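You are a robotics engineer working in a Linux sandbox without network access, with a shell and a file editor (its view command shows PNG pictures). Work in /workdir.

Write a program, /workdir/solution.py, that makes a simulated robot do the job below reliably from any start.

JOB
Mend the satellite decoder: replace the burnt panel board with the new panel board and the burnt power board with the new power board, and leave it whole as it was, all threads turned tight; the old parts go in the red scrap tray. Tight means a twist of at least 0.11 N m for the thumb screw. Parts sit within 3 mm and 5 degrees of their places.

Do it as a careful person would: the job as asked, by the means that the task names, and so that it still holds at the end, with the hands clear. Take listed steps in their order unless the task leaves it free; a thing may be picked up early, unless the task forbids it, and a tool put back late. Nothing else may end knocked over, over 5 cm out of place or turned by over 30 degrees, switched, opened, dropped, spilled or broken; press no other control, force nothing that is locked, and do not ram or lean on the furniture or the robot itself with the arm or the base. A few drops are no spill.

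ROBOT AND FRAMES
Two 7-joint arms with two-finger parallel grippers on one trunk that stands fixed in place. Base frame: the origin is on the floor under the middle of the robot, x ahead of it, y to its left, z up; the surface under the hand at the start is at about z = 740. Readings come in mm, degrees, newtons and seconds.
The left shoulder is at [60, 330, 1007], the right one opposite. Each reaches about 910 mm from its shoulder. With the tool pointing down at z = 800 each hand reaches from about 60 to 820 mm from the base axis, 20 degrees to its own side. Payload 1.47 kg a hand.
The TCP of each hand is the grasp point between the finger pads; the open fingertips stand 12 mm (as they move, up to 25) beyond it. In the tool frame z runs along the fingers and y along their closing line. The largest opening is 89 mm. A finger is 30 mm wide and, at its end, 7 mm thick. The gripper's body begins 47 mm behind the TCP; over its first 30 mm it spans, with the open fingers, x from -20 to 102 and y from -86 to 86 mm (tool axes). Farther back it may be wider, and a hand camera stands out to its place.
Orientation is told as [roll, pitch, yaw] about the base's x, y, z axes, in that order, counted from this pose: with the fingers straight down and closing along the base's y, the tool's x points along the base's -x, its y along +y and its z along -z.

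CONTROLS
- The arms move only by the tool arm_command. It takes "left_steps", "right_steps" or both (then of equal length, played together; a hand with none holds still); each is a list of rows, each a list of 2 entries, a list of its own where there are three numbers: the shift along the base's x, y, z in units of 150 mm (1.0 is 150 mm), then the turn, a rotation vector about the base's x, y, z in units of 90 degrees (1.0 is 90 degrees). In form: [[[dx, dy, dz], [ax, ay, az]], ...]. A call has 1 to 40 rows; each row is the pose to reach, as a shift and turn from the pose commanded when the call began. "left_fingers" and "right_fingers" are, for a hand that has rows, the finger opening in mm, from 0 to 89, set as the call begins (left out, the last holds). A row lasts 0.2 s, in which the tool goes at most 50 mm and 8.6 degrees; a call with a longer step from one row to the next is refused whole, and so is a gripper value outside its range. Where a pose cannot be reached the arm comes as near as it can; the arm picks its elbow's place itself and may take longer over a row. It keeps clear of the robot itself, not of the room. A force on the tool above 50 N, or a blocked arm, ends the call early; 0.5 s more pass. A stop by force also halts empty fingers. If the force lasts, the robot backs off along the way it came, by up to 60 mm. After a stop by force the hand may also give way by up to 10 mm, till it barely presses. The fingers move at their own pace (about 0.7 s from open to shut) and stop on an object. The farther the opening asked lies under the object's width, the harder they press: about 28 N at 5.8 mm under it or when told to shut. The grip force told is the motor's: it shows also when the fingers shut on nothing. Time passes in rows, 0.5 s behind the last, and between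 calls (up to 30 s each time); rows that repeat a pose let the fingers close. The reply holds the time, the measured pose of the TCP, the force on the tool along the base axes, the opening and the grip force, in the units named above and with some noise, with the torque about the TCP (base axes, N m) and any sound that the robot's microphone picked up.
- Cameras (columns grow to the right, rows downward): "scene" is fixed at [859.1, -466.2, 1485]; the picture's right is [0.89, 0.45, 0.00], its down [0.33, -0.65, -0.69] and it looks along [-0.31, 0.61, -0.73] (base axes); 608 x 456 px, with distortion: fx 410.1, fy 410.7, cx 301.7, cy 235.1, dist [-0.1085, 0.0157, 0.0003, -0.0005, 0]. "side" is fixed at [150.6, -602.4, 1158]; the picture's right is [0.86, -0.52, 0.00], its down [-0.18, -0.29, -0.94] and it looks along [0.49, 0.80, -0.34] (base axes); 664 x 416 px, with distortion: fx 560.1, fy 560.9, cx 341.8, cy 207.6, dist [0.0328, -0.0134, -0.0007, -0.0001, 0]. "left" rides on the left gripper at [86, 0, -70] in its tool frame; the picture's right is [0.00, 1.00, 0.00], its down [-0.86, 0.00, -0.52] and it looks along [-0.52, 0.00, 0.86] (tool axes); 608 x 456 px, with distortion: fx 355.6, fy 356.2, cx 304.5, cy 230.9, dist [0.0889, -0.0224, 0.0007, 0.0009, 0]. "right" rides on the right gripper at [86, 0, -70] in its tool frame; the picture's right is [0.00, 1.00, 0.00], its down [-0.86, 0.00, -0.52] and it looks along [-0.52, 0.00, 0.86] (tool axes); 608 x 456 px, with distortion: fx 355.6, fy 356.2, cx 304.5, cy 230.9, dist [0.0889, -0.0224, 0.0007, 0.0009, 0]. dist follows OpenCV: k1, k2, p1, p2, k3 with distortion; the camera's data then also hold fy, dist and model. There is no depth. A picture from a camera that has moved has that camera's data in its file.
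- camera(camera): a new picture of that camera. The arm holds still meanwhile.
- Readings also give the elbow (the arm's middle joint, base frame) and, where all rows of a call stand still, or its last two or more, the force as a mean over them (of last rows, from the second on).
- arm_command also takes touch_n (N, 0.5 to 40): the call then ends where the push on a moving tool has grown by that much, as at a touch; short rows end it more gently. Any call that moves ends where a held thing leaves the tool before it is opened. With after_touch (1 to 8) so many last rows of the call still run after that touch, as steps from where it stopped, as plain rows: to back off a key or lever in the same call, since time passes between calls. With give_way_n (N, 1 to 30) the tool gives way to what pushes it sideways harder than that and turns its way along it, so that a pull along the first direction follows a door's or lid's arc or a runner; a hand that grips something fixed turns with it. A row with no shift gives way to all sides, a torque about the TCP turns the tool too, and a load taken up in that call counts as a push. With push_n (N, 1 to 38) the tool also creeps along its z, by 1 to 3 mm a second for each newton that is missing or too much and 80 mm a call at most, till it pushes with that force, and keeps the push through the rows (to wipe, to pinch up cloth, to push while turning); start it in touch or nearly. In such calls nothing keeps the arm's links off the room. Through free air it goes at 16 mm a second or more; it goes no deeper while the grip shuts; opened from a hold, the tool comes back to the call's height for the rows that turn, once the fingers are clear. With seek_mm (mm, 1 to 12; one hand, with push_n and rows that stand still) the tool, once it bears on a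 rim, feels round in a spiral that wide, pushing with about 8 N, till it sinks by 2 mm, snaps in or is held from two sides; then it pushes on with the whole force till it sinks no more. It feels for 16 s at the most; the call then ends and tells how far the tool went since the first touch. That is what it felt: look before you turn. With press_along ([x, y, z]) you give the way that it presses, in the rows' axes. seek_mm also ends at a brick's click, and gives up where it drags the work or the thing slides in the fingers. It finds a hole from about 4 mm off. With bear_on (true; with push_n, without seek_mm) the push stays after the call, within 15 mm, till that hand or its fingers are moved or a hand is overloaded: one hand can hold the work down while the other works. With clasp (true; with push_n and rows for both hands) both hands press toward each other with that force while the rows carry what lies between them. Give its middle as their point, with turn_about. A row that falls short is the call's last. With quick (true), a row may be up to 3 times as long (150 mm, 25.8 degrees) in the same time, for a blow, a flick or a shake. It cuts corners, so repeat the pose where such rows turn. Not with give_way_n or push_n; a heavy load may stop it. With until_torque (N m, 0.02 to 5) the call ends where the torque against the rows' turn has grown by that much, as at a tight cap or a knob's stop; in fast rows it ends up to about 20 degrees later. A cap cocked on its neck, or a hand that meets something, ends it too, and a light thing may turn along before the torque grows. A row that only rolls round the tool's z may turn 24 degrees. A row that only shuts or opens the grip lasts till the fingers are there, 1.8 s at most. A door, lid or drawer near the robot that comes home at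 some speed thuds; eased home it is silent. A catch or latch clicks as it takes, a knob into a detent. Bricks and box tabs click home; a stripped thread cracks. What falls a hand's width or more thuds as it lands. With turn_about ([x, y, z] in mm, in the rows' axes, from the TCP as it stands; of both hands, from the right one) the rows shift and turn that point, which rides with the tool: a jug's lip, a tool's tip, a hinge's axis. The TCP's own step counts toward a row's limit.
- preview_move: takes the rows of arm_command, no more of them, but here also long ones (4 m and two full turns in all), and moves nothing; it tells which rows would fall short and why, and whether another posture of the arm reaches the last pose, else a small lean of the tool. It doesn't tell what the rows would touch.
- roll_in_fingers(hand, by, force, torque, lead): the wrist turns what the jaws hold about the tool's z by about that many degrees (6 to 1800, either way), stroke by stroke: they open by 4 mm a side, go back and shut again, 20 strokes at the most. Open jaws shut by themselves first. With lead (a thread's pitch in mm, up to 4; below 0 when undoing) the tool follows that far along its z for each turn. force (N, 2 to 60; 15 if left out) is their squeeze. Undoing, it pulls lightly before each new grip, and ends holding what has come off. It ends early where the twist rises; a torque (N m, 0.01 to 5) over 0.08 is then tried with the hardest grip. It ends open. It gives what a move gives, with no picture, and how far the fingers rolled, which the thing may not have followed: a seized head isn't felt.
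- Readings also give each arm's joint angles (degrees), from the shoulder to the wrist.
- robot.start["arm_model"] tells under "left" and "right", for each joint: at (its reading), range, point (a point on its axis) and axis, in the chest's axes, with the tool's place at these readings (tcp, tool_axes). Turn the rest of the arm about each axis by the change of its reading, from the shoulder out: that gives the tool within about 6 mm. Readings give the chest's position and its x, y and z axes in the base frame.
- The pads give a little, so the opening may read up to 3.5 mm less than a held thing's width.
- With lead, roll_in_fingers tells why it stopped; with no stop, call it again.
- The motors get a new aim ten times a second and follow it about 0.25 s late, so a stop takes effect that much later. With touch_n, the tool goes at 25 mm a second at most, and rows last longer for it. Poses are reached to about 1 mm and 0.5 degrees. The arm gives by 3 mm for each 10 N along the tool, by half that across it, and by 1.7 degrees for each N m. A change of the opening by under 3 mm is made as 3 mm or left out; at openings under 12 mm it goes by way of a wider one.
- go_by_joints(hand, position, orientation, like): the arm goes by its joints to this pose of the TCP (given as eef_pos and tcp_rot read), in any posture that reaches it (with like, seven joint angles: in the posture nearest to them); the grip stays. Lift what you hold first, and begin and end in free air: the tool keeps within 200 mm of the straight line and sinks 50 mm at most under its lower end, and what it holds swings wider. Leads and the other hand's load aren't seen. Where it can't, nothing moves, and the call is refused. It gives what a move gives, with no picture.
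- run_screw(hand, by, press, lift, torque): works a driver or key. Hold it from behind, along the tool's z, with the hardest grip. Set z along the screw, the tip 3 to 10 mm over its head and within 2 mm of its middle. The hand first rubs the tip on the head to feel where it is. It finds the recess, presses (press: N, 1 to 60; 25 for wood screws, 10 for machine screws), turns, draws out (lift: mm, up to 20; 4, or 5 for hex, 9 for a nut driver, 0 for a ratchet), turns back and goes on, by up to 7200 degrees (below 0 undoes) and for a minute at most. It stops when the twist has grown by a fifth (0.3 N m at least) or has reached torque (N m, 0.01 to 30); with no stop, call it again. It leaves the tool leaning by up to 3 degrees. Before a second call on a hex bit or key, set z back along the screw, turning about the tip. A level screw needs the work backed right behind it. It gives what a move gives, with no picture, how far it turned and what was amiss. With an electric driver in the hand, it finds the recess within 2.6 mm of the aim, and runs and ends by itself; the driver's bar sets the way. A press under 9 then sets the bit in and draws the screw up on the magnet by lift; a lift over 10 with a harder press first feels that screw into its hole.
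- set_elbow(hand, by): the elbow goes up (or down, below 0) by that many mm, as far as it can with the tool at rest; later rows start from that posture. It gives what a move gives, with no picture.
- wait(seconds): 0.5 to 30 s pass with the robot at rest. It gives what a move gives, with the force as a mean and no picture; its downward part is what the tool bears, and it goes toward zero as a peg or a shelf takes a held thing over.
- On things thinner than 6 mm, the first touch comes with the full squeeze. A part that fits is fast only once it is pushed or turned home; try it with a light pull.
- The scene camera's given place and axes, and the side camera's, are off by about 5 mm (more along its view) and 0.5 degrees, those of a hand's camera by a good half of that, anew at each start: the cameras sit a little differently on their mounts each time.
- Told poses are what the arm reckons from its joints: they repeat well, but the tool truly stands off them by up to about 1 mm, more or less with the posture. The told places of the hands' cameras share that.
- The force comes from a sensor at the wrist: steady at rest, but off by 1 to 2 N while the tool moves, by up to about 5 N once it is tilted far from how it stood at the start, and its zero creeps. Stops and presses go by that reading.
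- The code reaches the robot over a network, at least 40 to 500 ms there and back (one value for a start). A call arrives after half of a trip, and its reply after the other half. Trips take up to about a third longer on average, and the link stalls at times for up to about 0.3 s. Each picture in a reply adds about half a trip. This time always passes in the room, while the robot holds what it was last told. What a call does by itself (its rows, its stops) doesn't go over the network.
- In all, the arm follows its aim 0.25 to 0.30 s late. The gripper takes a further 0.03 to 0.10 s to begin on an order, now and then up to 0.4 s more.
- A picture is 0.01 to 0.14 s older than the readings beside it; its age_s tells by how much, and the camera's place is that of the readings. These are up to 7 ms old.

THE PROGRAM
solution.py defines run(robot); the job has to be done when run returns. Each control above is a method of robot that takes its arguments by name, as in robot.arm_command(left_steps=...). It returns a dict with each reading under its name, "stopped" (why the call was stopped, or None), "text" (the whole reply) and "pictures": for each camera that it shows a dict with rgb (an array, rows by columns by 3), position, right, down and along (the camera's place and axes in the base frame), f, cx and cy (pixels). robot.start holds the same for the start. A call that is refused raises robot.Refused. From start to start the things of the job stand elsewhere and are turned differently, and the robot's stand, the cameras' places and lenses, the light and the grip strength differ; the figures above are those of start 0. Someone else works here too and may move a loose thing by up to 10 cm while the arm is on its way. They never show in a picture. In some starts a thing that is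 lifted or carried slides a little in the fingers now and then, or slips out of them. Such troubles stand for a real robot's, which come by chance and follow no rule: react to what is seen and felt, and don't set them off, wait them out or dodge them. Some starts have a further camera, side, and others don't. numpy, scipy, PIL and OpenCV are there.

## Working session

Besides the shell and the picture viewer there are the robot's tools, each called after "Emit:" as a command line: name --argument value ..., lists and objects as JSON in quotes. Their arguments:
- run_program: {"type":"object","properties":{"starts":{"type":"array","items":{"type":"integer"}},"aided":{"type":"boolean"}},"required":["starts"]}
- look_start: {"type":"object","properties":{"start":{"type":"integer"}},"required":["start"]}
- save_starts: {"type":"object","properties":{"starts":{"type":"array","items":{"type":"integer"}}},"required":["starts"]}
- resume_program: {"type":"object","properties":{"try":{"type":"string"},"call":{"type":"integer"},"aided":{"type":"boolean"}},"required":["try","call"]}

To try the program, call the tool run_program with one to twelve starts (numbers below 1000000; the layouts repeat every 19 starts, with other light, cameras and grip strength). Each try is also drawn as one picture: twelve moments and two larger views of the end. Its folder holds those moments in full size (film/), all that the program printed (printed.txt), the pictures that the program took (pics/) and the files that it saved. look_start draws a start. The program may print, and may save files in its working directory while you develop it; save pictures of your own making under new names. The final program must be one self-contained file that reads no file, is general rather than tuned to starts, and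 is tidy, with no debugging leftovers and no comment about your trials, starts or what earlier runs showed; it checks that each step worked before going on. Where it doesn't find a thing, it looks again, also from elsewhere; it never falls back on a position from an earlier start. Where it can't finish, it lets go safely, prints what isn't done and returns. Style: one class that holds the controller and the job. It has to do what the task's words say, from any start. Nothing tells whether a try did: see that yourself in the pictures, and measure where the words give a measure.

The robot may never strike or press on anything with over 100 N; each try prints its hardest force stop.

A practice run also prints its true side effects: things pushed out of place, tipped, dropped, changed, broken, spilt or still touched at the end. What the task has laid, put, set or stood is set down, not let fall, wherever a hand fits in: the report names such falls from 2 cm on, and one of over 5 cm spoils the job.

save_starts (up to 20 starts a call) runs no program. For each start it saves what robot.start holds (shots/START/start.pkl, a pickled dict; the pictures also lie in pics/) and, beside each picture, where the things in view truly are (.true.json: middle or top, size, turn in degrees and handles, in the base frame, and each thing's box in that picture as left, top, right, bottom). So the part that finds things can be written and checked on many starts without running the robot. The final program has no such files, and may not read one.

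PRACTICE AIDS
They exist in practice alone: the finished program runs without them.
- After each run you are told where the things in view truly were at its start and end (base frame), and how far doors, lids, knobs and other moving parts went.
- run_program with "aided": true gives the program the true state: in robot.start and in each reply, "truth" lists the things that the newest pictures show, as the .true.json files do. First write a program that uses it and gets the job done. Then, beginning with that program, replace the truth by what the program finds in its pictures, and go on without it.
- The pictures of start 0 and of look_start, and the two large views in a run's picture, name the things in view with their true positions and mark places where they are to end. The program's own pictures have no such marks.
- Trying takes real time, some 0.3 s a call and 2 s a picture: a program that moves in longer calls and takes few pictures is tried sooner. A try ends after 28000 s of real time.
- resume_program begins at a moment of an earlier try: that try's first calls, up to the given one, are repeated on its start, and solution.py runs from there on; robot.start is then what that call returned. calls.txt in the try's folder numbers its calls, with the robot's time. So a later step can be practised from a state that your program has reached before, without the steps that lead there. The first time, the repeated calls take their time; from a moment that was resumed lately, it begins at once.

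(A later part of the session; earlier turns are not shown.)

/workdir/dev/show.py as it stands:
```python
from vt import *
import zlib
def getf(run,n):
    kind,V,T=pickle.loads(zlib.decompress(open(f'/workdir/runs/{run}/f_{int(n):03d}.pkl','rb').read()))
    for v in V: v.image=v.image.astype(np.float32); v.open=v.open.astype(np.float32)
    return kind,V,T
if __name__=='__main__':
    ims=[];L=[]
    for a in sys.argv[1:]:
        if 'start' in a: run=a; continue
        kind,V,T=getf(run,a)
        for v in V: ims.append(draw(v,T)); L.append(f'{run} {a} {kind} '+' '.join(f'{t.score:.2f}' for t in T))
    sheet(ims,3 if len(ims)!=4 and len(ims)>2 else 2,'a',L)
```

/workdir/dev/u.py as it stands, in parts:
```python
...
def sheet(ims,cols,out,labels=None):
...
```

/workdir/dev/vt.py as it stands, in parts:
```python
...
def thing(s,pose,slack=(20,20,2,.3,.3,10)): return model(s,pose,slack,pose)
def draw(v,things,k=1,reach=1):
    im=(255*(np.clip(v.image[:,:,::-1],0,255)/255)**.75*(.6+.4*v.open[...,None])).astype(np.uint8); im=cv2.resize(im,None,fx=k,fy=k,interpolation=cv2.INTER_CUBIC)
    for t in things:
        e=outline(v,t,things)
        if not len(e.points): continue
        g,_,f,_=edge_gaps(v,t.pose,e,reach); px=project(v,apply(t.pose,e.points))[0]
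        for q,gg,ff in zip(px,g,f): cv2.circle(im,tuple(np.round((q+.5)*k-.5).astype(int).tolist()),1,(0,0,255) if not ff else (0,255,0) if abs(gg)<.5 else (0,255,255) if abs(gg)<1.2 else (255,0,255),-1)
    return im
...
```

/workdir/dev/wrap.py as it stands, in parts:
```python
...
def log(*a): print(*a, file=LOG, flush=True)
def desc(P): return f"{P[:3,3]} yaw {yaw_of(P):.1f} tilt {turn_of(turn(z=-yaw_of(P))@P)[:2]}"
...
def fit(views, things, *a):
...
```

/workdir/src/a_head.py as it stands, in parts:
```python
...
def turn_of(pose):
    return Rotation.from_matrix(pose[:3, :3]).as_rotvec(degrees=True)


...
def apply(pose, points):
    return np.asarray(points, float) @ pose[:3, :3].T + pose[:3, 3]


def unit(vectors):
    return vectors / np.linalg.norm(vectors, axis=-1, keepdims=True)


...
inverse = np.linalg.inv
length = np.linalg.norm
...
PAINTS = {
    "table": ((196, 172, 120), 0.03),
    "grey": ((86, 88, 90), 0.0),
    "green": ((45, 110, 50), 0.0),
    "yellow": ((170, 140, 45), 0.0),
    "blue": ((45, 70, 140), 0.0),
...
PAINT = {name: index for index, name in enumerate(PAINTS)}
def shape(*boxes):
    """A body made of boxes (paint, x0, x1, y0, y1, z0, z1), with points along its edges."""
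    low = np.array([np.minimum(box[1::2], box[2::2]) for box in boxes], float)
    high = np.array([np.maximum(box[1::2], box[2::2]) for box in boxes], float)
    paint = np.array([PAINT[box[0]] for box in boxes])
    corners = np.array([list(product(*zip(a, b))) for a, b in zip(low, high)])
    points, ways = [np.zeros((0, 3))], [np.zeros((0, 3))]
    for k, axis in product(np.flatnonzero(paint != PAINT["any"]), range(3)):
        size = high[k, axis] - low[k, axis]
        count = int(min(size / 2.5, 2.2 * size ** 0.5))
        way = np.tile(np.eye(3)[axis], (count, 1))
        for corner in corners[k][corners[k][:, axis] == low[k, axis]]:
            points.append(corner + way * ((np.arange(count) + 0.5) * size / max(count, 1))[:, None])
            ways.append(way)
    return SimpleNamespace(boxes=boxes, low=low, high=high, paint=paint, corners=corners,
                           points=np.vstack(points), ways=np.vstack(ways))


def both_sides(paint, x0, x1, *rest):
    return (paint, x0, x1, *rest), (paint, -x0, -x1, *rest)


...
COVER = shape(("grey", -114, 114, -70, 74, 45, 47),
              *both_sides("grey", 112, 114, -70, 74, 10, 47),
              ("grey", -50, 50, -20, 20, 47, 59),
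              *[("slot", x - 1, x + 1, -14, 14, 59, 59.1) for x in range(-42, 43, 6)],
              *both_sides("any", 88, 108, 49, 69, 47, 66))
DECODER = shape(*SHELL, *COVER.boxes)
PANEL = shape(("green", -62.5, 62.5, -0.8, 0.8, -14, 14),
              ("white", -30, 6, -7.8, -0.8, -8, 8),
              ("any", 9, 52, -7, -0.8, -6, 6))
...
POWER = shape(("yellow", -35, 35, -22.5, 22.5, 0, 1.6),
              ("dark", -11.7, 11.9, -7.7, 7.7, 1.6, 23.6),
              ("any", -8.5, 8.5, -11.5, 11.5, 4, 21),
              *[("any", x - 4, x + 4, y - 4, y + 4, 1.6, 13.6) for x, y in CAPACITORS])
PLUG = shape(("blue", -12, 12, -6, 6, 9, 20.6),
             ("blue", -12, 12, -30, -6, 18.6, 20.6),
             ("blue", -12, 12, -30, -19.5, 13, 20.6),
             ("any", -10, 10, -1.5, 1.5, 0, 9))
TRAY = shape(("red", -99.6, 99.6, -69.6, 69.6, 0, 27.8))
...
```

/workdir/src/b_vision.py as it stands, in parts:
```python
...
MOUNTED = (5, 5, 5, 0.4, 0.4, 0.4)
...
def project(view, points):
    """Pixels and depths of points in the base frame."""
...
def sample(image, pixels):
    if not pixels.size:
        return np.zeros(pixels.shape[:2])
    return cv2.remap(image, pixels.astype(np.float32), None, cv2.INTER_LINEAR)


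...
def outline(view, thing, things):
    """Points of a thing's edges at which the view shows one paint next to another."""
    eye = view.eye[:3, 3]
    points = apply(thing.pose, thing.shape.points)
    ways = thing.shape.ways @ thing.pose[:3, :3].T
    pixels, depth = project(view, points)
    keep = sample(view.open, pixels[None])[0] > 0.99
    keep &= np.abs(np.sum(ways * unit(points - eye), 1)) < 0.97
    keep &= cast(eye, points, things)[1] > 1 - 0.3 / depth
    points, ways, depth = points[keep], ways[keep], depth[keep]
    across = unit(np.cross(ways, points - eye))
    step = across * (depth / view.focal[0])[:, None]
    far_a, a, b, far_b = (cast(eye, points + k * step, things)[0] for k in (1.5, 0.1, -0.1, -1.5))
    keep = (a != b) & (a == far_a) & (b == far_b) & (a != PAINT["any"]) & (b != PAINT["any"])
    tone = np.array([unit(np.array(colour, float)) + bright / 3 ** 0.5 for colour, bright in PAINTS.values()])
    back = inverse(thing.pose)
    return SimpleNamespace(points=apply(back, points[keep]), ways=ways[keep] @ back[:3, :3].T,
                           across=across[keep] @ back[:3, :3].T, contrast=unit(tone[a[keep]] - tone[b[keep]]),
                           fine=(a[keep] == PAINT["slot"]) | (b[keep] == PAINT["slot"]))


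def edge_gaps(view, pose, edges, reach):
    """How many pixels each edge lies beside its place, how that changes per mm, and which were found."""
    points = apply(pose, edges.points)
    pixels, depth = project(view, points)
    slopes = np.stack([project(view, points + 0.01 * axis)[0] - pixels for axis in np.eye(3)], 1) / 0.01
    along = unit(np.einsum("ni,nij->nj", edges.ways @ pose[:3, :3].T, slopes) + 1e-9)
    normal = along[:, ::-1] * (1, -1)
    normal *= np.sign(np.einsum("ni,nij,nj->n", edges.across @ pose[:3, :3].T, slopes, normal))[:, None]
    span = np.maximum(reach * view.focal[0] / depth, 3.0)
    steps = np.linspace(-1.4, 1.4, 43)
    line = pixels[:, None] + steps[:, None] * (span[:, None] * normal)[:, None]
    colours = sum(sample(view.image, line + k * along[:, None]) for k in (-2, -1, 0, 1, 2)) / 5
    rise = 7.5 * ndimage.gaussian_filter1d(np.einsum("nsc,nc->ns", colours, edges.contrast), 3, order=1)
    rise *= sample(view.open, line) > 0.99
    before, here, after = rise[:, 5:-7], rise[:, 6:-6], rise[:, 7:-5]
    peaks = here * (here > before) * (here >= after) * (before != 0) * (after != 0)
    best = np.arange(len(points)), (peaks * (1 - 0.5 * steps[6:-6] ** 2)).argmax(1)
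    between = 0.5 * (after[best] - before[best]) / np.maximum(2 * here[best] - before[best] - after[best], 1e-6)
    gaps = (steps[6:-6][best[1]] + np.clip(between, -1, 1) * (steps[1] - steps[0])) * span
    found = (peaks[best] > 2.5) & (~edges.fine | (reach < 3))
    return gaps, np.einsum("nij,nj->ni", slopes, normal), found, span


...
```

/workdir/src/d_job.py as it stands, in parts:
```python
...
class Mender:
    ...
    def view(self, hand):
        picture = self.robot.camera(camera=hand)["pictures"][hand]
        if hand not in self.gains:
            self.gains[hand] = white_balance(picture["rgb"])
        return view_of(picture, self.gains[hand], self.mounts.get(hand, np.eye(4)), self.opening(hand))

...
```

View /workdir/v/a.png

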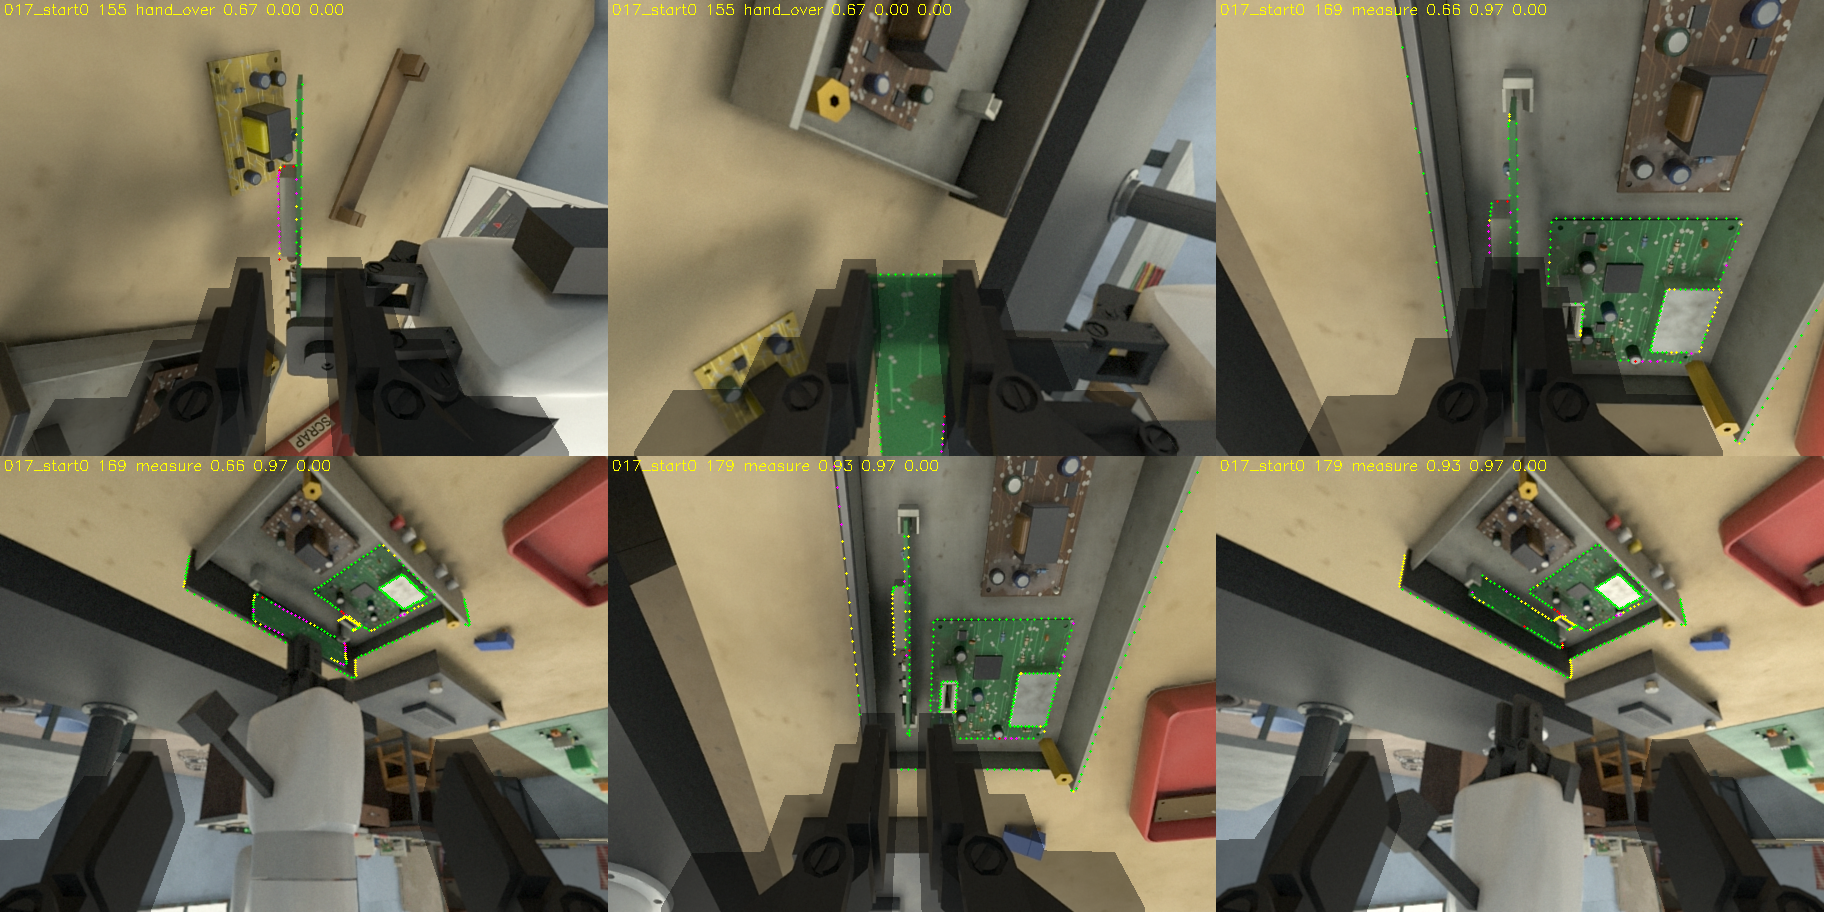

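```bash
cd /workdir/dev && cat > zoom.py <<'E'
from show import *
def zoom(v,T,t=0,size=(600,450),marks=True):
    px=project(v,apply(T[t].pose,T[t].shape.corners.reshape(-1,3)))[0]; px=np.clip(px,0,(607,455)); c=(px.min(0)+px.max(0))/2; e=px.max(0)-px.min(0)+30
    k=int(np.clip(min(size[0]/e[0],size[1]/e[1]),1,8))
    im=draw(v,T if marks else [],k); im=cv2.copyMakeBorder(im,size[1],size[1],size[0],size[0],cv2.BORDER_CONSTANT)
    x,y=(c*k+np.array(size)/2).astype(int); return im[y:y+size[1],x:x+size[0]]
if __name__=='__main__':
    ims=[];L=[]
    for a in sys.argv[1:]:
        if 'start' in a: run=a; continue
        n,*vs=a.split(':'); kind,V,T=getf(run,n)
        for i,v in enumerate(V):
            if vs and str(i) not in vs[0]: continue
            ims.append(zoom(v,T,marks=not(vs and 'n' in vs[0]))); L.append(f'{run} {a} {kind} '+' '.join(f'{t.score:.2f}' for t in T))
    sheet(ims,3 if len(ims)!=4 and len(ims)>2 else 2,'a',L)
E
for s in 3 5 18; do echo; echo start $s; sed -n '/===== fit the new panel/,$p' ../runs/017_start$s/log.txt | grep -v " pic " | cut -c1-170 | tail -n 14; done
```

```text
start 3
      T new panel board [(346.0, -18.0, 787.0, -90.0, 2)]
   fit measure 0.61 [348.6 -18.3 797.2] yaw -90.5 tilt [0.1 0.1] moved [ 0.5 -0.4  8. ] [ 0.1  0.5 -0.1]
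   fit measure 0.97 [395.  -18.9 740.1] yaw -90.2 tilt [ 0.1 -0.2] moved [ 0.1 -0.2 -0.2] [-0. -0. -0.]
   rel [ -0.2 -46.4  57.1] yaw -0.3 tilt [0.1 0.3]
173 t400 fit_panel>seat>lower r 349.8 -20.9 800.2 | 0 -2 -90 F -0.4 -0.6 0.7 Tz 0.02 w 2.4 25 q 9 -39 TOUCH
      T new panel board [(346.0, -20.0, 767.0, -90.0, 2)]
174 t402 fit_panel>seat>move r 349.6 -19.9 818.4 | 0 -2 -90 F -0.2 0.0 -0.4 Tz 0.0 w 2.4 24 q 10 -39 
      T new panel board [(346.0, -19.0, 785.0, -90.0, 2)]
175 t403 fit_panel>seat>move r 349.8 -20.2 813.1 | 0 -2 -90 F -0.3 0.1 0.0 Tz 0.01 w 2.4 24 q 9 -39 
      T new panel board [(346.0, -19.0, 780.0, -90.0, 2)]
   fit measure 0.56 [349.4 -16.8 789.9] yaw -90.0 tilt [0.1 8.8] moved [-2.5 -0.1  0. ] [-0.1  8.9  0.1]
   fit measure 0.97 [395.2 -18.7 740.2] yaw -90.3 tilt [ 0.1 -0.2] moved [-0.2  0.2  0.1] [ 0. -0. -0.]
   rel [ -1.5 -45.8  49.8] yaw 0.3 tilt [-0.  9.]
!!!!! 177 RuntimeError('the part is not where it should be')

start 5
146 t336 pick>take_hold>set_fingers l 594.7 329.2 766.9 | 0 0 27 F -0.2 -0.2 -0.4 Tz 0.0 w 27.9 16 q 3 -151 
147 t338 carry>lift>move l 595.1 329.1 828.5 | 0 0 27 F -0.1 -0.1 -0.7 Tz 0.01 w 27.9 16 q 1 -152 
      T new panel board [(636.0, 350.0, 806.0, 27.0, 90)]
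148 t339 travel>rise>move l 595.3 329.6 889.8 | 0 0 27 F -0.1 -0.3 -0.6 Tz 0.0 w 27.9 16 q 2 -152 
      T new panel board [(636.0, 350.0, 867.0, 27.0, 90)]
149 t345 hand_over>carry>travel l 387.6 204.9 910.4 | -45 0 -30 F -0.6 0.4 -1.5 Tz 0.07 w 27.9 16 q -2 130 
      T new panel board [(420.0, 168.0, 894.0, -30.0, 45)]
150 t347 hand_over>carry>move l 387.6 203.9 826.1 | -45 0 -30 F -0.7 0.2 -0.8 Tz 0.08 w 27.9 16 q -2 121 
      T new panel board [(420.0, 166.0, 810.0, -30.0, 45)]
151 t350 fit_panel>hand_over>travel r 376.6 94.4 900.6 | -45 0 150 F 0.6 1.0 -0.5 Tz 0.03 w 88.7 0 q 5 -38 
   fit hand_over 0.87 [419.7 169.3 812.8] yaw -30.4 tilt [44.4  0.3] moved [ 0.2 -0.2  0.5] [-0.6 -0.2 -0.4]
154 t352 fit_panel>hand_over>move r 398.8 133.3 853.4 | -44 0 150 F 0.5 0.4 -0.9 Tz 0.05 w 24.8 0 q -5 -44 
   fit hand_over 0.33 [421.4 171.2 813.7] yaw -30.1 tilt [51.7 -4.5] moved [ 0.5  2.4 -1.1] [ 7.4 -3.2  4. ]
!!!!! 156 RuntimeError('the new panel board has shifted in the fingers')

start 18
146 t337 carry>lift>move l 469.5 327.7 828.5 | 0 0 -46 F 0.0 0.5 -0.1 Tz 0.0 w 27.9 12 q 0 134 
      T new panel board [(501.0, 294.0, 806.0, 133.0, 90)]
147 t338 travel>rise>move l 469.2 328.1 890.5 | 0 0 -46 F 0.2 0.1 0.2 Tz 0.0 w 27.9 13 q 0 134 
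      T new panel board [(501.0, 295.0, 868.0, 133.0, 90)]
148 t343 hand_over>carry>travel l 454.2 137.3 909.5 | 45 0 120 F -0.4 -0.4 -1.1 Tz -0.01 w 27.9 12 q 1 -57 
      T new panel board [(417.0, 170.0, 893.0, -60.0, 45)]
149 t344 hand_over>carry>move l 453.4 137.5 827.2 | 45 0 120 F -0.4 -0.3 -0.7 Tz -0.02 w 27.9 12 q 1 -61 
      T new panel board [(417.0, 169.0, 811.0, -60.0, 45)]
150 t349 fit_panel>hand_over>travel r 343.8 125.8 901.2 | 45 0 -60 F 1.2 -0.3 -1.1 Tz 0.09 w 88.5 0 q 4 18 
   fit hand_over 0.77 [419.  171.7 813.2] yaw -60.2 tilt [45.1 -0. ] moved [-1.9  0.2 -1.1] [ 0.3 -0.2 -0.2]
153 t351 fit_panel>hand_over>move r 383.4 151.4 854.4 | 45 0 -60 F 1.0 -0.1 -1.1 Tz 0.06 w 24.0 0 q -2 27 
      T new panel board [(417.0, 170.0, 811.0, -60.0, 45)]
   fit hand_over 0.36 [422.5 167.9 815.4] yaw -59.0 tilt [52.1 -1. ] moved [5.1 2.4 0.7] [7.1 0.2 1.6]
!!!!! 155 RuntimeError('the new panel board has shifted in the fingers')
```

```bash
cd /workdir/dev && ls ../runs/017_start5/f_* ../runs/017_start18/f_* ../runs/017_start3/f_* | sed 's/.*runs.//' | tr '\n' ' '; python show.py 017_start5 153 156 017_start18 155
```

```text
017_start18/f_011.pkl 017_start18/f_019.pkl 017_start18/f_021.pkl 017_start18/f_032.pkl 017_start18/f_041.pkl 017_start18/f_043.pkl 017_start18/f_064.pkl 017_start18/f_085.pkl 017_start18/f_099.pkl 017_start18/f_101.pkl 017_start18/f_120.pkl 017_start18/f_122.pkl 017_start18/f_136.pkl 017_start18/f_140.pkl 017_start18/f_142.pkl 017_start18/f_152.pkl 017_start18/f_155.pkl 017_start3/f_011.pkl 017_start3/f_019.pkl 017_start3/f_021.pkl 017_start3/f_032.pkl 017_start3/f_041.pkl 017_start3/f_043.pkl 017_start3/f_064.pkl 017_start3/f_085.pkl 017_start3/f_099.pkl 017_start3/f_101.pkl 017_start3/f_120.pkl 017_start3/f_122.pkl 017_start3/f_136.pkl 017_start3/f_140.pkl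 017_start3/f_142.pkl 017_start3/f_150.pkl 017_start3/f_153.pkl 017_start3/f_164.pkl 017_start3/f_167.pkl 017_start3/f_172.pkl 017_start3/f_177.pkl 017_start5/f_011.pkl 017_start5/f_019.pkl 017_start5/f_021.pkl 017_start5/f_032.pkl 017_start5/f_041.pkl 017_start5/f_044.pkl 017_start5/f_065.pkl 017_start5/f_086.pkl 017_start5/f_100.pkl 017_start5/f_102.pkl 017_start5/f_121.pkl 017_start5/f_123.pkl 017_start5/f_137.pkl 017_start5/f_141.pkl 017_start5/f_143.pkl 017_start5/f_153.pkl 017_start5/f_156.pkl 
```

View /workdir/v/a.png

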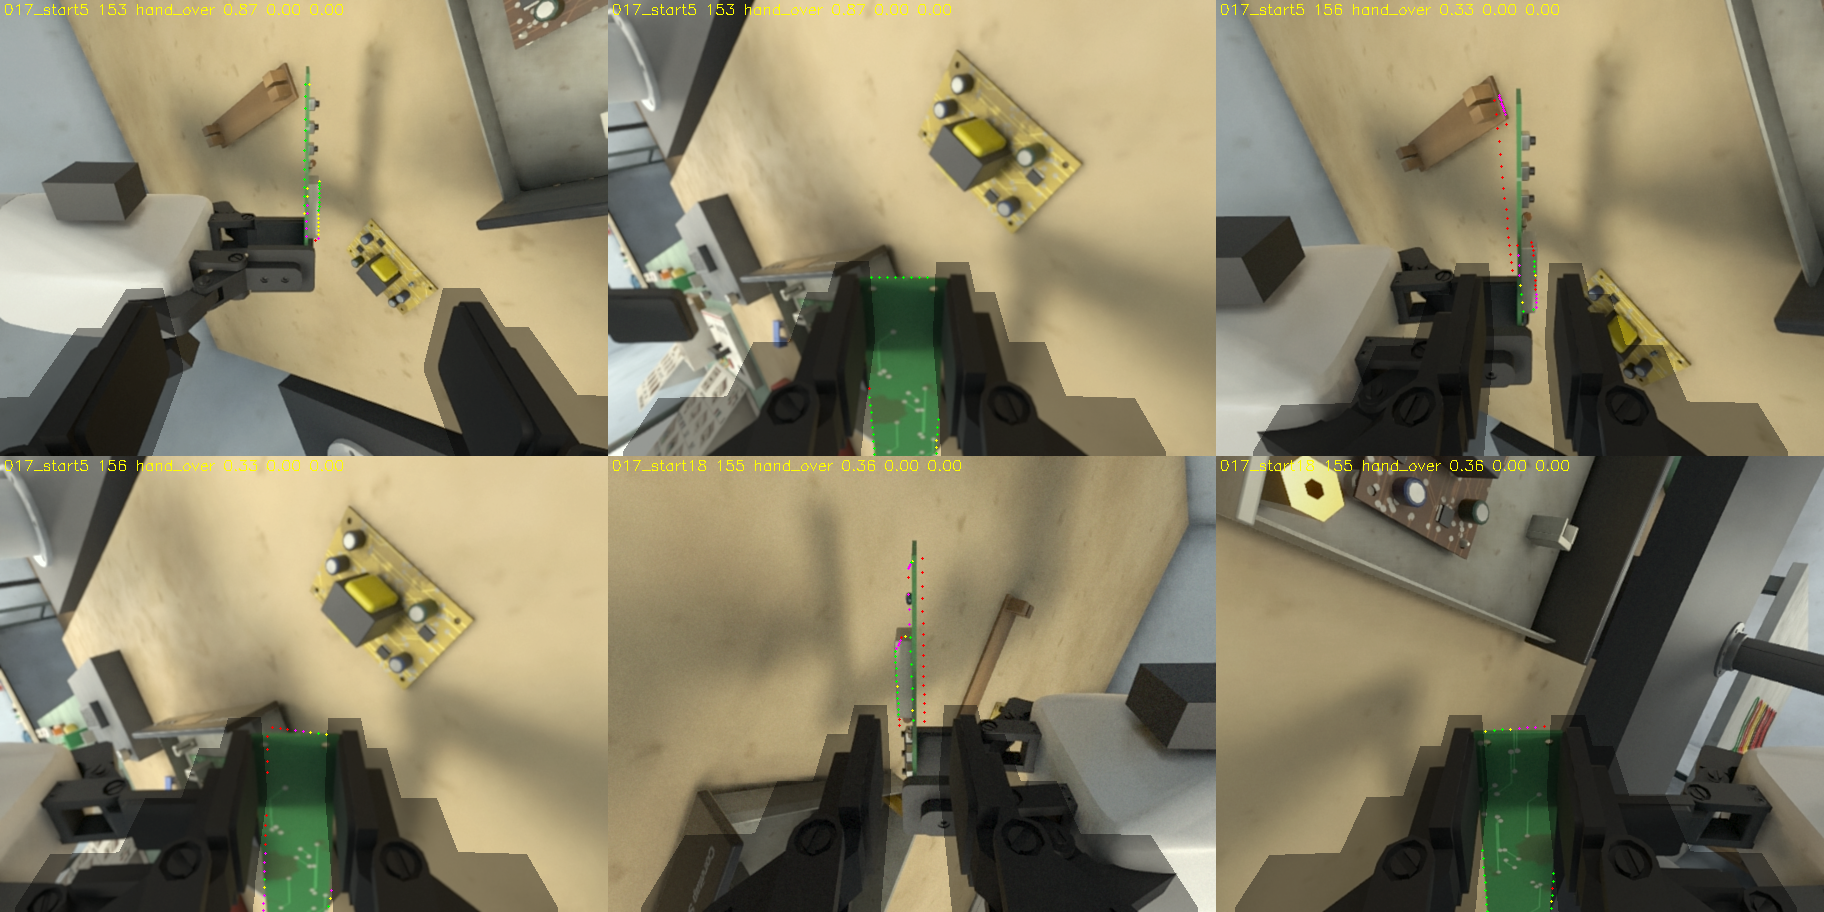

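```bash
cd /workdir/dev && cat > t9.py <<'E'
from zoom import *
from copy import copy
def fresh(run,n):
    k,V,T=getf(run,n)
    for v in V: v.eye=v.before
    for t in T: t.pose=t.before
    return k,V,T
if __name__=='__main__':
  ims=[];L=[]
  for run,ns in (('017_start0',(152,155,166,169,179)),('017_start3',(150,153,164,167)),('017_start5',(153,156)),('017_start18',(152,155))):
    for n in ns:
        k,V,T=fresh(run,n); t0=time.time(); fit(V,T,(2.5,2,1.5,1,1)); d=inverse(T[0].before)@T[0].pose
        print(run,n,k,f'{T[0].score:.2f} {T[1].score:.2f}',d[:3,3],turn_of(d),desc(inverse(T[1].pose)@T[0].pose) if k=='measure' else desc(T[0].pose),f'{time.time()-t0:.2f}s')
        if (run[-1],n) in (('0',155),('0',166),('3',164)):
            for v in V: ims.append(zoom(v,T)); L.append(f'{run} {n}')
  sheet(ims,3,'a',L)
E
python t9.py
```

```text
017_start0 152 hand_over 0.93 0.00 [ 1.46 -0.06  1.1 ] [-0.57  0.15  0.87] [419.27 168.62 813.16] yaw -59.28 tilt [44.42 -0.29] 0.05s
017_start0 155 hand_over 0.72 0.00 [-1.45 -0.14 -0.26] [ 0.09  0.11 -0.46] [418.55 169.96 812.83] yaw -59.55 tilt [44.66  0.08] 0.03s
017_start0 166 measure 0.77 0.98 [-1.01  0.26  0.79] [ 0.31 -0.2  -0.05] [ -0.76 -45.8   76.67] yaw -0.01 tilt [0.46 0.12] 0.10s
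017_start0 169 measure 0.86 0.97 [ 0.59  0.06 -2.4 ] [ 0.17 -0.35  0.12] [  1.34 -46.82  47.18] yaw 0.06 tilt [ 0.29 -0.42] 0.17s
017_start0 179 measure 0.83 0.97 [ 1.4  -0.76  0.43] [-0.55 -0.2  -0.23] [  1.55 -46.46  24.41] yaw 0.20 tilt [-0.37 -0.09] 0.12s
017_start3 150 hand_over 0.83 0.00 [ 1.87  0.49 -0.54] [-0.38 -0.28  0.16] [422.02 168.52 812.76] yaw -59.99 tilt [44.72 -0.48] 0.03s
017_start3 153 hand_over 0.74 0.00 [-0.04  0.13  0.17] [ 2.85 -0.19 -0.28] [421.98 168.54 812.97] yaw -60.32 tilt [47.57 -0.4 ] 0.04s
017_start3 164 measure 0.82 0.97 [-3.52 -0.18 -0.17] [-0.09  0.06  0.01] [ -3.33 -46.02  75.76] yaw 0.11 tilt [0.14 0.02] 0.19s
017_start3 167 measure 0.63 0.97 [-1.88  0.   -2.56] [-0.23 -0.21 -0.09] [ -1.09 -45.94  47.7 ] yaw 0.06 tilt [-0.15 -0.19] 0.09s
017_start5 153 hand_over 0.91 0.00 [ 0.29 -0.34  0.52] [-0.32 -0.15 -0.36] [419.78 169.11 812.71] yaw -30.36 tilt [44.68  0.23] 0.05s
017_start5 156 hand_over 0.70 0.00 [ 0.19 -0.03 -0.16] [0.59 0.06 0.15] [419.94 169.24 812.65] yaw -30.28 tilt [44.97  0.21] 0.06s
017_start18 152 hand_over 0.77 0.00 [-1.9   0.19 -1.1 ] [ 0.21 -0.17 -0.23] [419.   171.76 813.16] yaw -60.19 tilt [45.01  0.04] 0.04s
017_start18 155 hand_over 0.62 0.00 [2.65 1.4  0.18] [-0.49  0.6   1.3 ] [421.06 169.88 814.32] yaw -58.84 tilt [44.58 -0.47] 0.03s
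```

View /workdir/v/a.png

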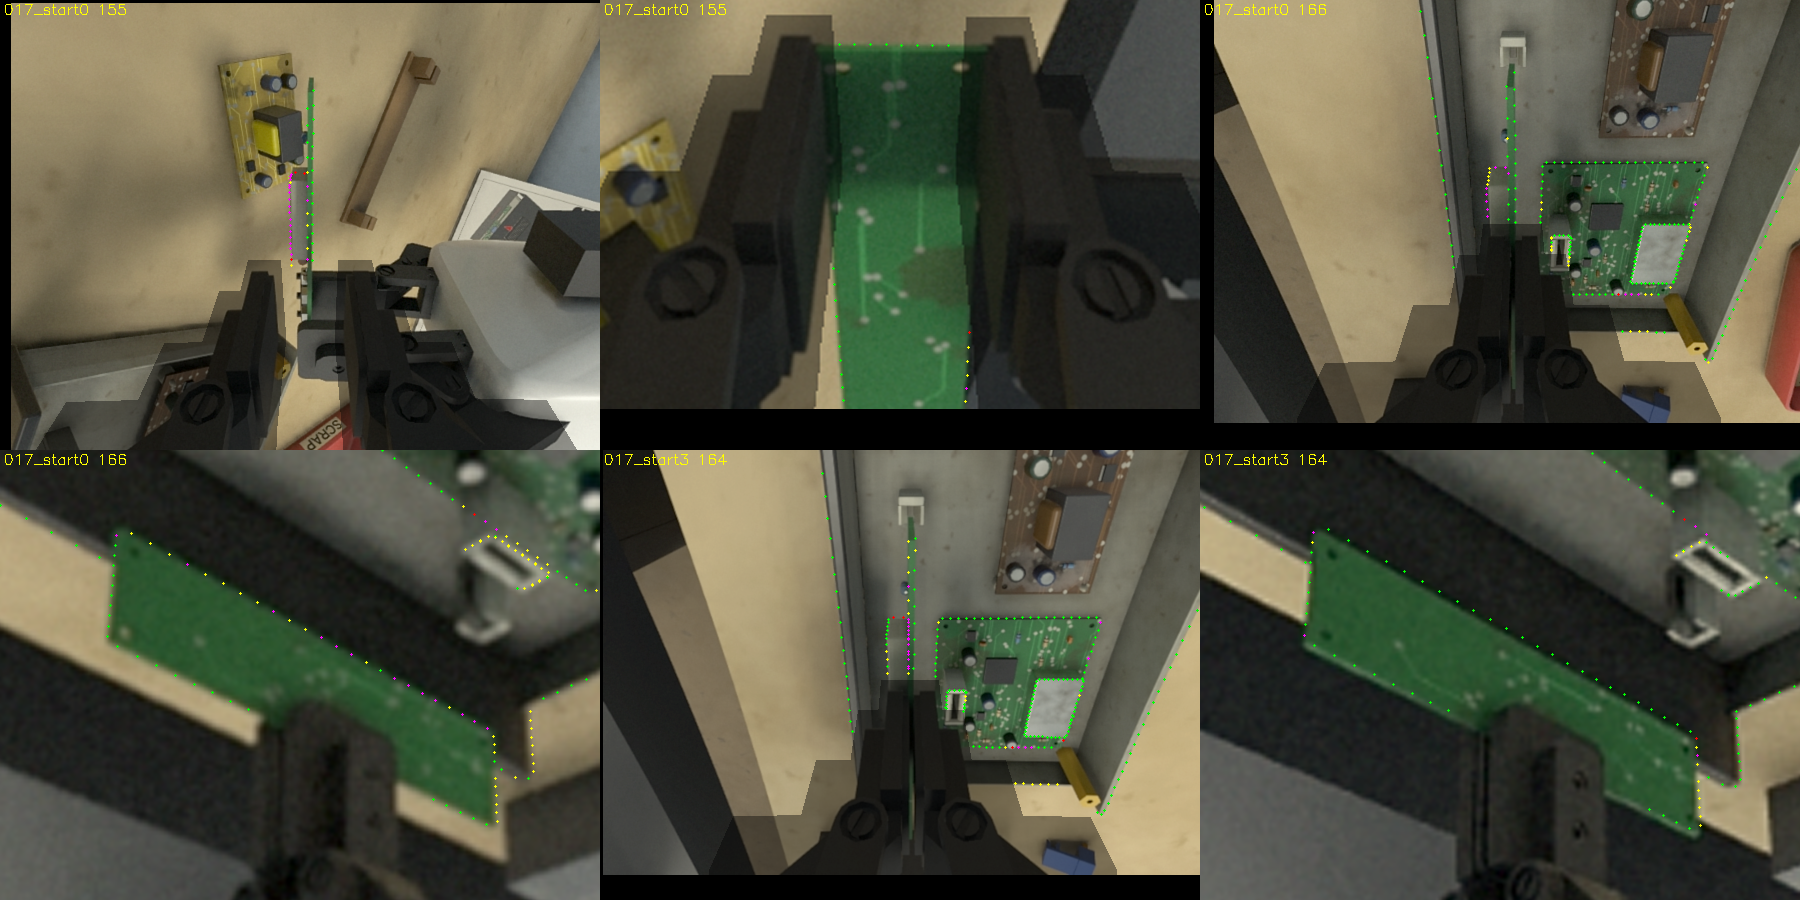

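```bash
cd /workdir && python - <<'E'
import re
def sub(f,a,b,n=1):
    s=open(f).read(); assert s.count(a)>=1,(f,a); open(f,'w').write(s.replace(a,b) if n==0 else s.replace(a,b,n))
open('dev/ed.py','w').write('''def sub(f,a,b):
    f='/workdir/src/'+{'a':'a_head','b':'b_vision','c':'c_arm','d':'d_job'}[f]+'.py' if len(f)==1 else f
    s=open(f).read(); assert s.count(a)==1,(f,s.count(a),a); open(f,'w').write(s.replace(a,b))
def between(f,a,b,new):
    f='/workdir/src/'+{'a':'a_head','b':'b_vision','c':'c_arm','d':'d_job'}[f]+'.py' if len(f)==1 else f
    s=open(f).read(); assert s.count(a)==1,(s.count(a),a); i=s.index(a); j=s.index(b,i+1); open(f,'w').write(s[:i]+new+s[j:])
''')
exec(open('dev/ed.py').read())
between('a','    points, ways = [np.zeros((0, 3))]','def both_sides','''    rows = []
    for k, axis in product(np.flatnonzero(paint != PAINT["any"]), range(3)):
        size, way = high[k, axis] - low[k, axis], np.eye(3)[axis]
        count = int(np.clip(size / 2.5, 3, 2.5 * size ** 0.5))
        for corner in corners[k][corners[k][:, axis] == low[k, axis]]:
            rows += [(*corner + way * size * (n + 1) / (count + 1), *way, size) for n in range(count)]
    rows = np.reshape(rows, (-1, 7))
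    return SimpleNamespace(boxes=boxes, low=low, high=high, paint=paint, corners=corners,
                           points=rows[:, :3], ways=rows[:, 3:6], sizes=rows[:, 6])


''')
sub('a','("white", -30, 6, -7.8, -0.8, -8, 8)','("any", -30, 6, -7.8, -0.8, -8, 8)')
sub('b','''    keep &= np.abs(np.sum(ways * unit(points - eye), 1)) < 0.97
''','''    slant = length(np.cross(ways, unit(points - eye)), axis=1)
    keep &= (slant > 0.25) & (slant * thing.shape.sizes * view.focal[0] / depth > 3.5)
''')
E
cd dev && cat > t9.py <<'E'
from zoom import *
from copy import copy
def renew(s):
    b=s.boxes
    for S in (PANEL,POWER,PLUG,COVER,DECODER,TRAY):
        if len(b)==len(S.boxes) and np.allclose(b[0][1:],S.boxes[0][1:],atol=1) and b[0][0]==S.boxes[0][0]: return S
    return shape(*b)
def fresh(run,n):
    k,V,T=getf(run,n)
    for v in V: v.eye=getattr(v,'before',v.eye)
    for t in T: t.pose=getattr(t,'before',t.pose); t.shape=renew(t.shape)
    return k,V,T
if __name__=='__main__':
  for run,ns in (('017_start0',(152,155,166,169,179)),('017_start3',(150,153,164,167)),('017_start5',(153,156)),('017_start18',(152,155))):
    for n in ns:
        k,V,T=fresh(run,n); t0=time.time()
        if k=='measure': V[1].slack=(2,2,2,.3,.3,.3)
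        fit(V,T,(3,2.5,2,1.5,1,1)); d=inverse(T[0].before)@T[0].pose
        print(run,n,k,f'{T[0].score:.2f} {T[1].score:.2f}',d[:3,3],turn_of(d),desc(inverse(T[1].pose)@T[0].pose)+' '+desc(T[1].pose) if k=='measure' else desc(T[0].pose),f'{time.time()-t0:.2f}s')
  for s in (0,3,5,18):
    for g in (1,1.5,2.2):
        k,V,T=fresh(f'017_start{s}',41)
        for v in V: v.image=(150*(v.image/150)**g).astype(np.float32)
        m=fit(V,T,(20, 14, 9, 6, 4, 2.5, 1.5, 1, 1),MOUNTED); G=[]
        for v in V:
            e=outline(v,T[0],T); a,_,f,_=edge_gaps(v,T[0].pose,e,1); sg=np.sign(e.contrast[:,0]-e.contrast[:,2]); G+=list((a*sg)[f&~e.fine])
        print(s,g,f'{T[0].score:.2f} med {np.median(G):.2f} mad {np.median(np.abs(G-np.median(G))):.3f}',m[:3,3],turn_of(m))
E
python t9.py
```

```text
017_start0 152 hand_over 0.90 0.00 [-1.   -0.58  0.66] [-0.08  0.    0.27] [417.98 170.73 812.48] yaw -59.81 tilt [44.92  0.01] 0.04s
017_start0 155 hand_over 0.98 0.00 [ 0.99 -0.09  0.24] [ 0.03 -0.1  -0.35] [419.53 167.7  813.24] yaw -59.61 tilt [44.6  -0.14] 0.03s
017_start0 166 measure 0.82 0.97 [-1.4   0.21 -0.03] [ 0.31  1.26 -0.1 ] [ -1.28 -45.93  75.72] yaw -0.10 tilt [0.55 1.5 ] [419.71 -22.57 740.42] yaw -89.58 tilt [-0.04 -0.24] 0.13s
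017_start0 169 measure 0.86 0.97 [ 0.21  0.04 -2.27] [0.16 0.04 0.11] [  0.91 -46.89  47.19] yaw 0.02 tilt [ 0.36 -0.08] [419.8  -22.42 740.25] yaw -89.57 tilt [-0.08 -0.29] 0.13s
017_start0 179 measure 0.94 0.98 [ 1.14 -1.02  0.58] [ 0.32 -0.05 -0.03] [  1.26 -46.58  24.3 ] yaw 0.28 tilt [ 0.51 -0.04] [419.79 -22.74 740.41] yaw -89.63 tilt [-0.05 -0.31] 0.15s
017_start3 150 hand_over 0.92 0.00 [ 0.8   0.15 -0.62] [ 0.23 -0.53 -0.14] [421.33 169.35 812.46] yaw -60.37 tilt [45.33 -0.45] 0.03s
017_start3 153 hand_over 0.96 0.00 [ 1.06 -0.03  0.34] [ 1.59 -0.24 -0.08] [422.33 167.47 812.99] yaw -60.22 tilt [46.31 -0.58] 0.03s
017_start3 164 measure 0.97 0.97 [-3.81 -0.23  0.08] [-0.13  0.14 -0.02] [ -3.58 -46.09  75.92] yaw 0.09 tilt [0.14 0.08] [394.97 -19.04 740.38] yaw -90.21 tilt [ 0.03 -0.14] 0.14s
017_start3 167 measure 0.72 0.98 [-2.26  0.01 -2.33] [-0.17 -0.2  -0.11] [ -1.39 -45.95  47.79] yaw 0.08 tilt [-0.03 -0.19] [395.18 -18.69 740.38] yaw -90.25 tilt [ 0.01 -0.17] 0.13s
017_start5 153 hand_over 0.98 0.00 [ 0.33 -0.36  0.58] [-0.29 -0.05 -0.31] [419.79 169.04 812.74] yaw -30.26 tilt [44.71  0.27] 0.03s
017_start5 156 hand_over 0.93 0.00 [ 1.88 -0.11 -0.09] [0.45 0.15 0.25] [421.34 168.29 812.63] yaw -30.15 tilt [44.83  0.21] 0.03s
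017_start18 152 hand_over 0.86 0.00 [-1.11  0.38 -0.93] [ 0.18 -0.01 -0.02] [419.41 171.1  813.42] yaw -59.92 tilt [44.98  0.01] 0.03s
017_start18 155 hand_over 0.89 0.00 [1.29 0.47 0.17] [0.33 0.   0.23] [419.83 170.74 813.65] yaw -60.02 tilt [45.41 -0.16] 0.03s
0 1 1.00 med -0.17 mad 0.134 [ 1.54 -0.72  0.56] [-0.43  0.16  0.08]
0 1.5 1.00 med -0.12 mad 0.143 [ 1.5  -0.71  0.7 ] [-0.42  0.16  0.08]
0 2.2 1.00 med -0.07 mad 0.149 [ 1.5  -0.67  0.82] [-0.41  0.16  0.08]
3 1 1.00 med -0.18 mad 0.137 [-0.89 -2.57 -1.66] [-0.57  0.03  0.03]
3 1.5 1.00 med -0.13 mad 0.139 [-0.93 -2.56 -1.52] [-0.56  0.03  0.04]
3 2.2 1.00 med -0.07 mad 0.144 [-0.94 -2.46 -1.38] [-0.53  0.03  0.04]
5 1 0.99 med -0.12 mad 0.149 [ 3.19 -2.61 -3.59] [-0.47  0.01 -0.04]
5 1.5 1.00 med -0.05 mad 0.130 [ 3.05 -2.38 -3.42] [-0.41  0.04 -0.02]
5 2.2 1.00 med -0.01 mad 0.117 [ 2.98 -2.04 -3.16] [-0.34  0.06 -0.01]
18 1 1.00 med -0.17 mad 0.153 [-0.97  2.1  -1.89] [-0.28  0.01  0.04]
18 1.5 1.00 med -0.12 mad 0.168 [-0.95  2.21 -1.73] [-0.25  0.01  0.03]
18 2.2 1.00 med -0.07 mad 0.180 [-0.91  2.3  -1.6 ] [-0.23 -0.    0.03]
```

```bash
cd /workdir/dev && cp ../src/b_vision.py /tmp/b_lin.py && python - <<'E'
from ed import *
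sub('b','''    tone = np.array([unit(np.array(colour, float)) + bright / 3 ** 0.5 for colour, bright in PAINTS.values()])''','''    tone = np.array([np.log(colour) - np.log(colour).mean() + bright for colour, bright in PAINTS.values()])''')
sub('b','''    colours = sum(sample(view.image, line + k * along[:, None]) for k in (-2, -1, 0, 1, 2)) / 5
''','''    colours = 100 * np.log(15 + sum(sample(view.image, line + k * along[:, None]) for k in (-2, -1, 0, 1, 2)) / 5)
''')
E
sed -i 's/for g in (1,1.5,2.2)/for g in (1,)/' t9.py; python t9.py; sed 's/(3,2.5,2,1.5,1,1)/(9,6,4,2.5,1.5,1,1)/' t9.py > /tmp/t9b.py; PYTHONPATH=. python /tmp/t9b.py | head -13
```

```text
017_start0 152 hand_over 0.96 0.00 [-0.53 -0.31  1.14] [0.52 0.03 0.27] [418.08 170.24 813.01] yaw -59.79 tilt [45.52  0.03] 0.03s
017_start0 155 hand_over 0.94 0.00 [-1.83 -0.21  0.07] [ 0.82 -0.06 -0.71] [418.12 170.15 813.02] yaw -59.84 tilt [45.39  0.13] 0.03s
017_start0 166 measure 0.95 0.91 [-1.38  0.12 -0.08] [ 0.15  0.47 -0.18] [ -1.55 -46.04  76.  ] yaw -0.18 tilt [0.32 0.63] [419.81 -22.75 740.15] yaw -89.60 tilt [ 0.03 -0.16] 0.13s
017_start0 169 measure 0.85 0.92 [-2.74 -0.06 -1.28] [ 0.04  0.06 -0.03] [ -2.27 -46.98  48.5 ] yaw -0.08 tilt [ 0.14 -0.09] [419.86 -22.66 739.99] yaw -89.60 tilt [ 0.01 -0.26] 0.12s
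017_start0 179 measure 0.90 0.94 [ 0.56 -0.96  0.97] [ 0.86  0.21 -0.08] [  0.58 -46.5   24.91] yaw 0.25 tilt [0.99 0.2 ] [419.79 -22.84 740.23] yaw -89.65 tilt [ 0.01 -0.29] 0.14s
017_start3 150 hand_over 0.98 0.00 [ 1.34  0.17 -0.28] [-0.27 -0.19 -0.1 ] [421.4  168.76 812.72] yaw -60.10 tilt [44.83 -0.25] 0.03s
017_start3 153 hand_over 0.97 0.00 [ 0.96 -0.53  0.54] [ 0.72 -0.15 -0.22] [421.85 167.3  812.78] yaw -60.25 tilt [45.45 -0.43] 0.03s
017_start3 164 measure 0.97 0.96 [-3.34 -0.3   0.07] [-0.07  0.05 -0.09] [ -3.5  -46.21  76.21] yaw -0.01 tilt [ 0.16 -0.04] [395.07 -19.37 740.11] yaw -90.18 tilt [ 0.07 -0.11] 0.11s
017_start3 167 measure 0.85 0.94 [-1.94 -0.04  0.29] [-0.04 -0.25 -0.06] [ -1.33 -46.03  50.69] yaw 0.16 tilt [ 0.06 -0.27] [395.24 -18.96 740.15] yaw -90.29 tilt [ 0.05 -0.14] 0.13s
017_start5 153 hand_over 0.94 0.00 [ 0.53 -0.5   0.58] [-0.38  0.18 -0.36] [419.91 168.86 812.64] yaw -30.12 tilt [44.62  0.46] 0.03s
017_start5 156 hand_over 0.96 0.00 [ 1.73 -0.33 -0.25] [0.61 0.04 0.38] [421.18 168.33 812.37] yaw -30.13 tilt [44.99  0.05] 0.03s
017_start18 152 hand_over 1.00 0.00 [-0.73  0.54 -0.54] [ 1.19 -0.15  0.04] [419.46 170.69 813.81] yaw -59.98 tilt [45.99 -0.13] 0.03s
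017_start18 155 hand_over 0.96 0.00 [1.42 0.41 0.43] [-0.4   0.15  0.2 ] [419.7  170.51 813.79] yaw -59.94 tilt [44.68 -0.04] 0.03s
0 1 0.97 med -0.34 mad 0.188 [ 1.64 -0.35  0.22] [-0.39  0.15  0.06]
3 1 0.96 med -0.38 mad 0.185 [-0.87 -2.38 -2.  ] [-0.57  0.04  0.03]
5 1 0.94 med -0.35 mad 0.244 [ 3.71 -2.69 -3.71] [-0.52 -0.1  -0.12]
18 1 0.98 med -0.32 mad 0.158 [-1.08  1.88 -2.38] [-0.35  0.04  0.05]Traceback (most recent call last):
  File "/tmp/t9b.py", line 1, in <module>
    from zoom import *
  File "/workdir/dev/zoom.py", line 1, in <module>
    from show import *
  File "/workdir/dev/show.py", line 1, in <module>
    from vt import *
  File "/workdir/dev/vt.py", line 2, in <module>
    exec(open('/workdir/src/a_head.py').read()+open('/workdir/src/b_vision.py').read()+open('/workdir/src/c_arm.py').read())
    ~~~~^^^^^^^^^^^^^^^^^^^^^^^^^^^^^^^^^^^^^^^^^^^^^^^^^^^^^^^^^^^^^^^^^^^^^^^^^^^^^^^^^^^^^^^^^^^^^^^^^^^^^^^^^^^^^^^^^^^^
  File "<string>", line 8, in <module>
ModuleNotFoundError: No module named 'cv2'
```

```bash
cd /workdir/dev && cat > t10.py <<'E'
from t9 import *
def at(v,T,p,k=8,size=(600,450)):
    c=project(v,np.array([p]))[0][0]; im=draw(v,T,k); im=cv2.copyMakeBorder(im,size[1],size[1],size[0],size[0],cv2.BORDER_CONSTANT)
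    x,y=(c*k+np.array(size)/2).astype(int); return im[y:y+size[1],x:x+size[0]]
if __name__=='__main__':
  ims=[]
  for run,n in (('017_start0',166),('017_start0',169),('017_start3',167)):
    k,V,T=fresh(run,n); V[1].slack=(2,2,2,.3,.3,.3); fit(V,T,(3,2.5,2,1.5,1,1))
    ims+=[at(V[0],T,apply(T[0].pose,(-62,0,14))),zoom(V[1],T)]
  sheet(ims[::2]+ims[1::2],3,'a')
E
python t10.py
```

```text
(no output)
```

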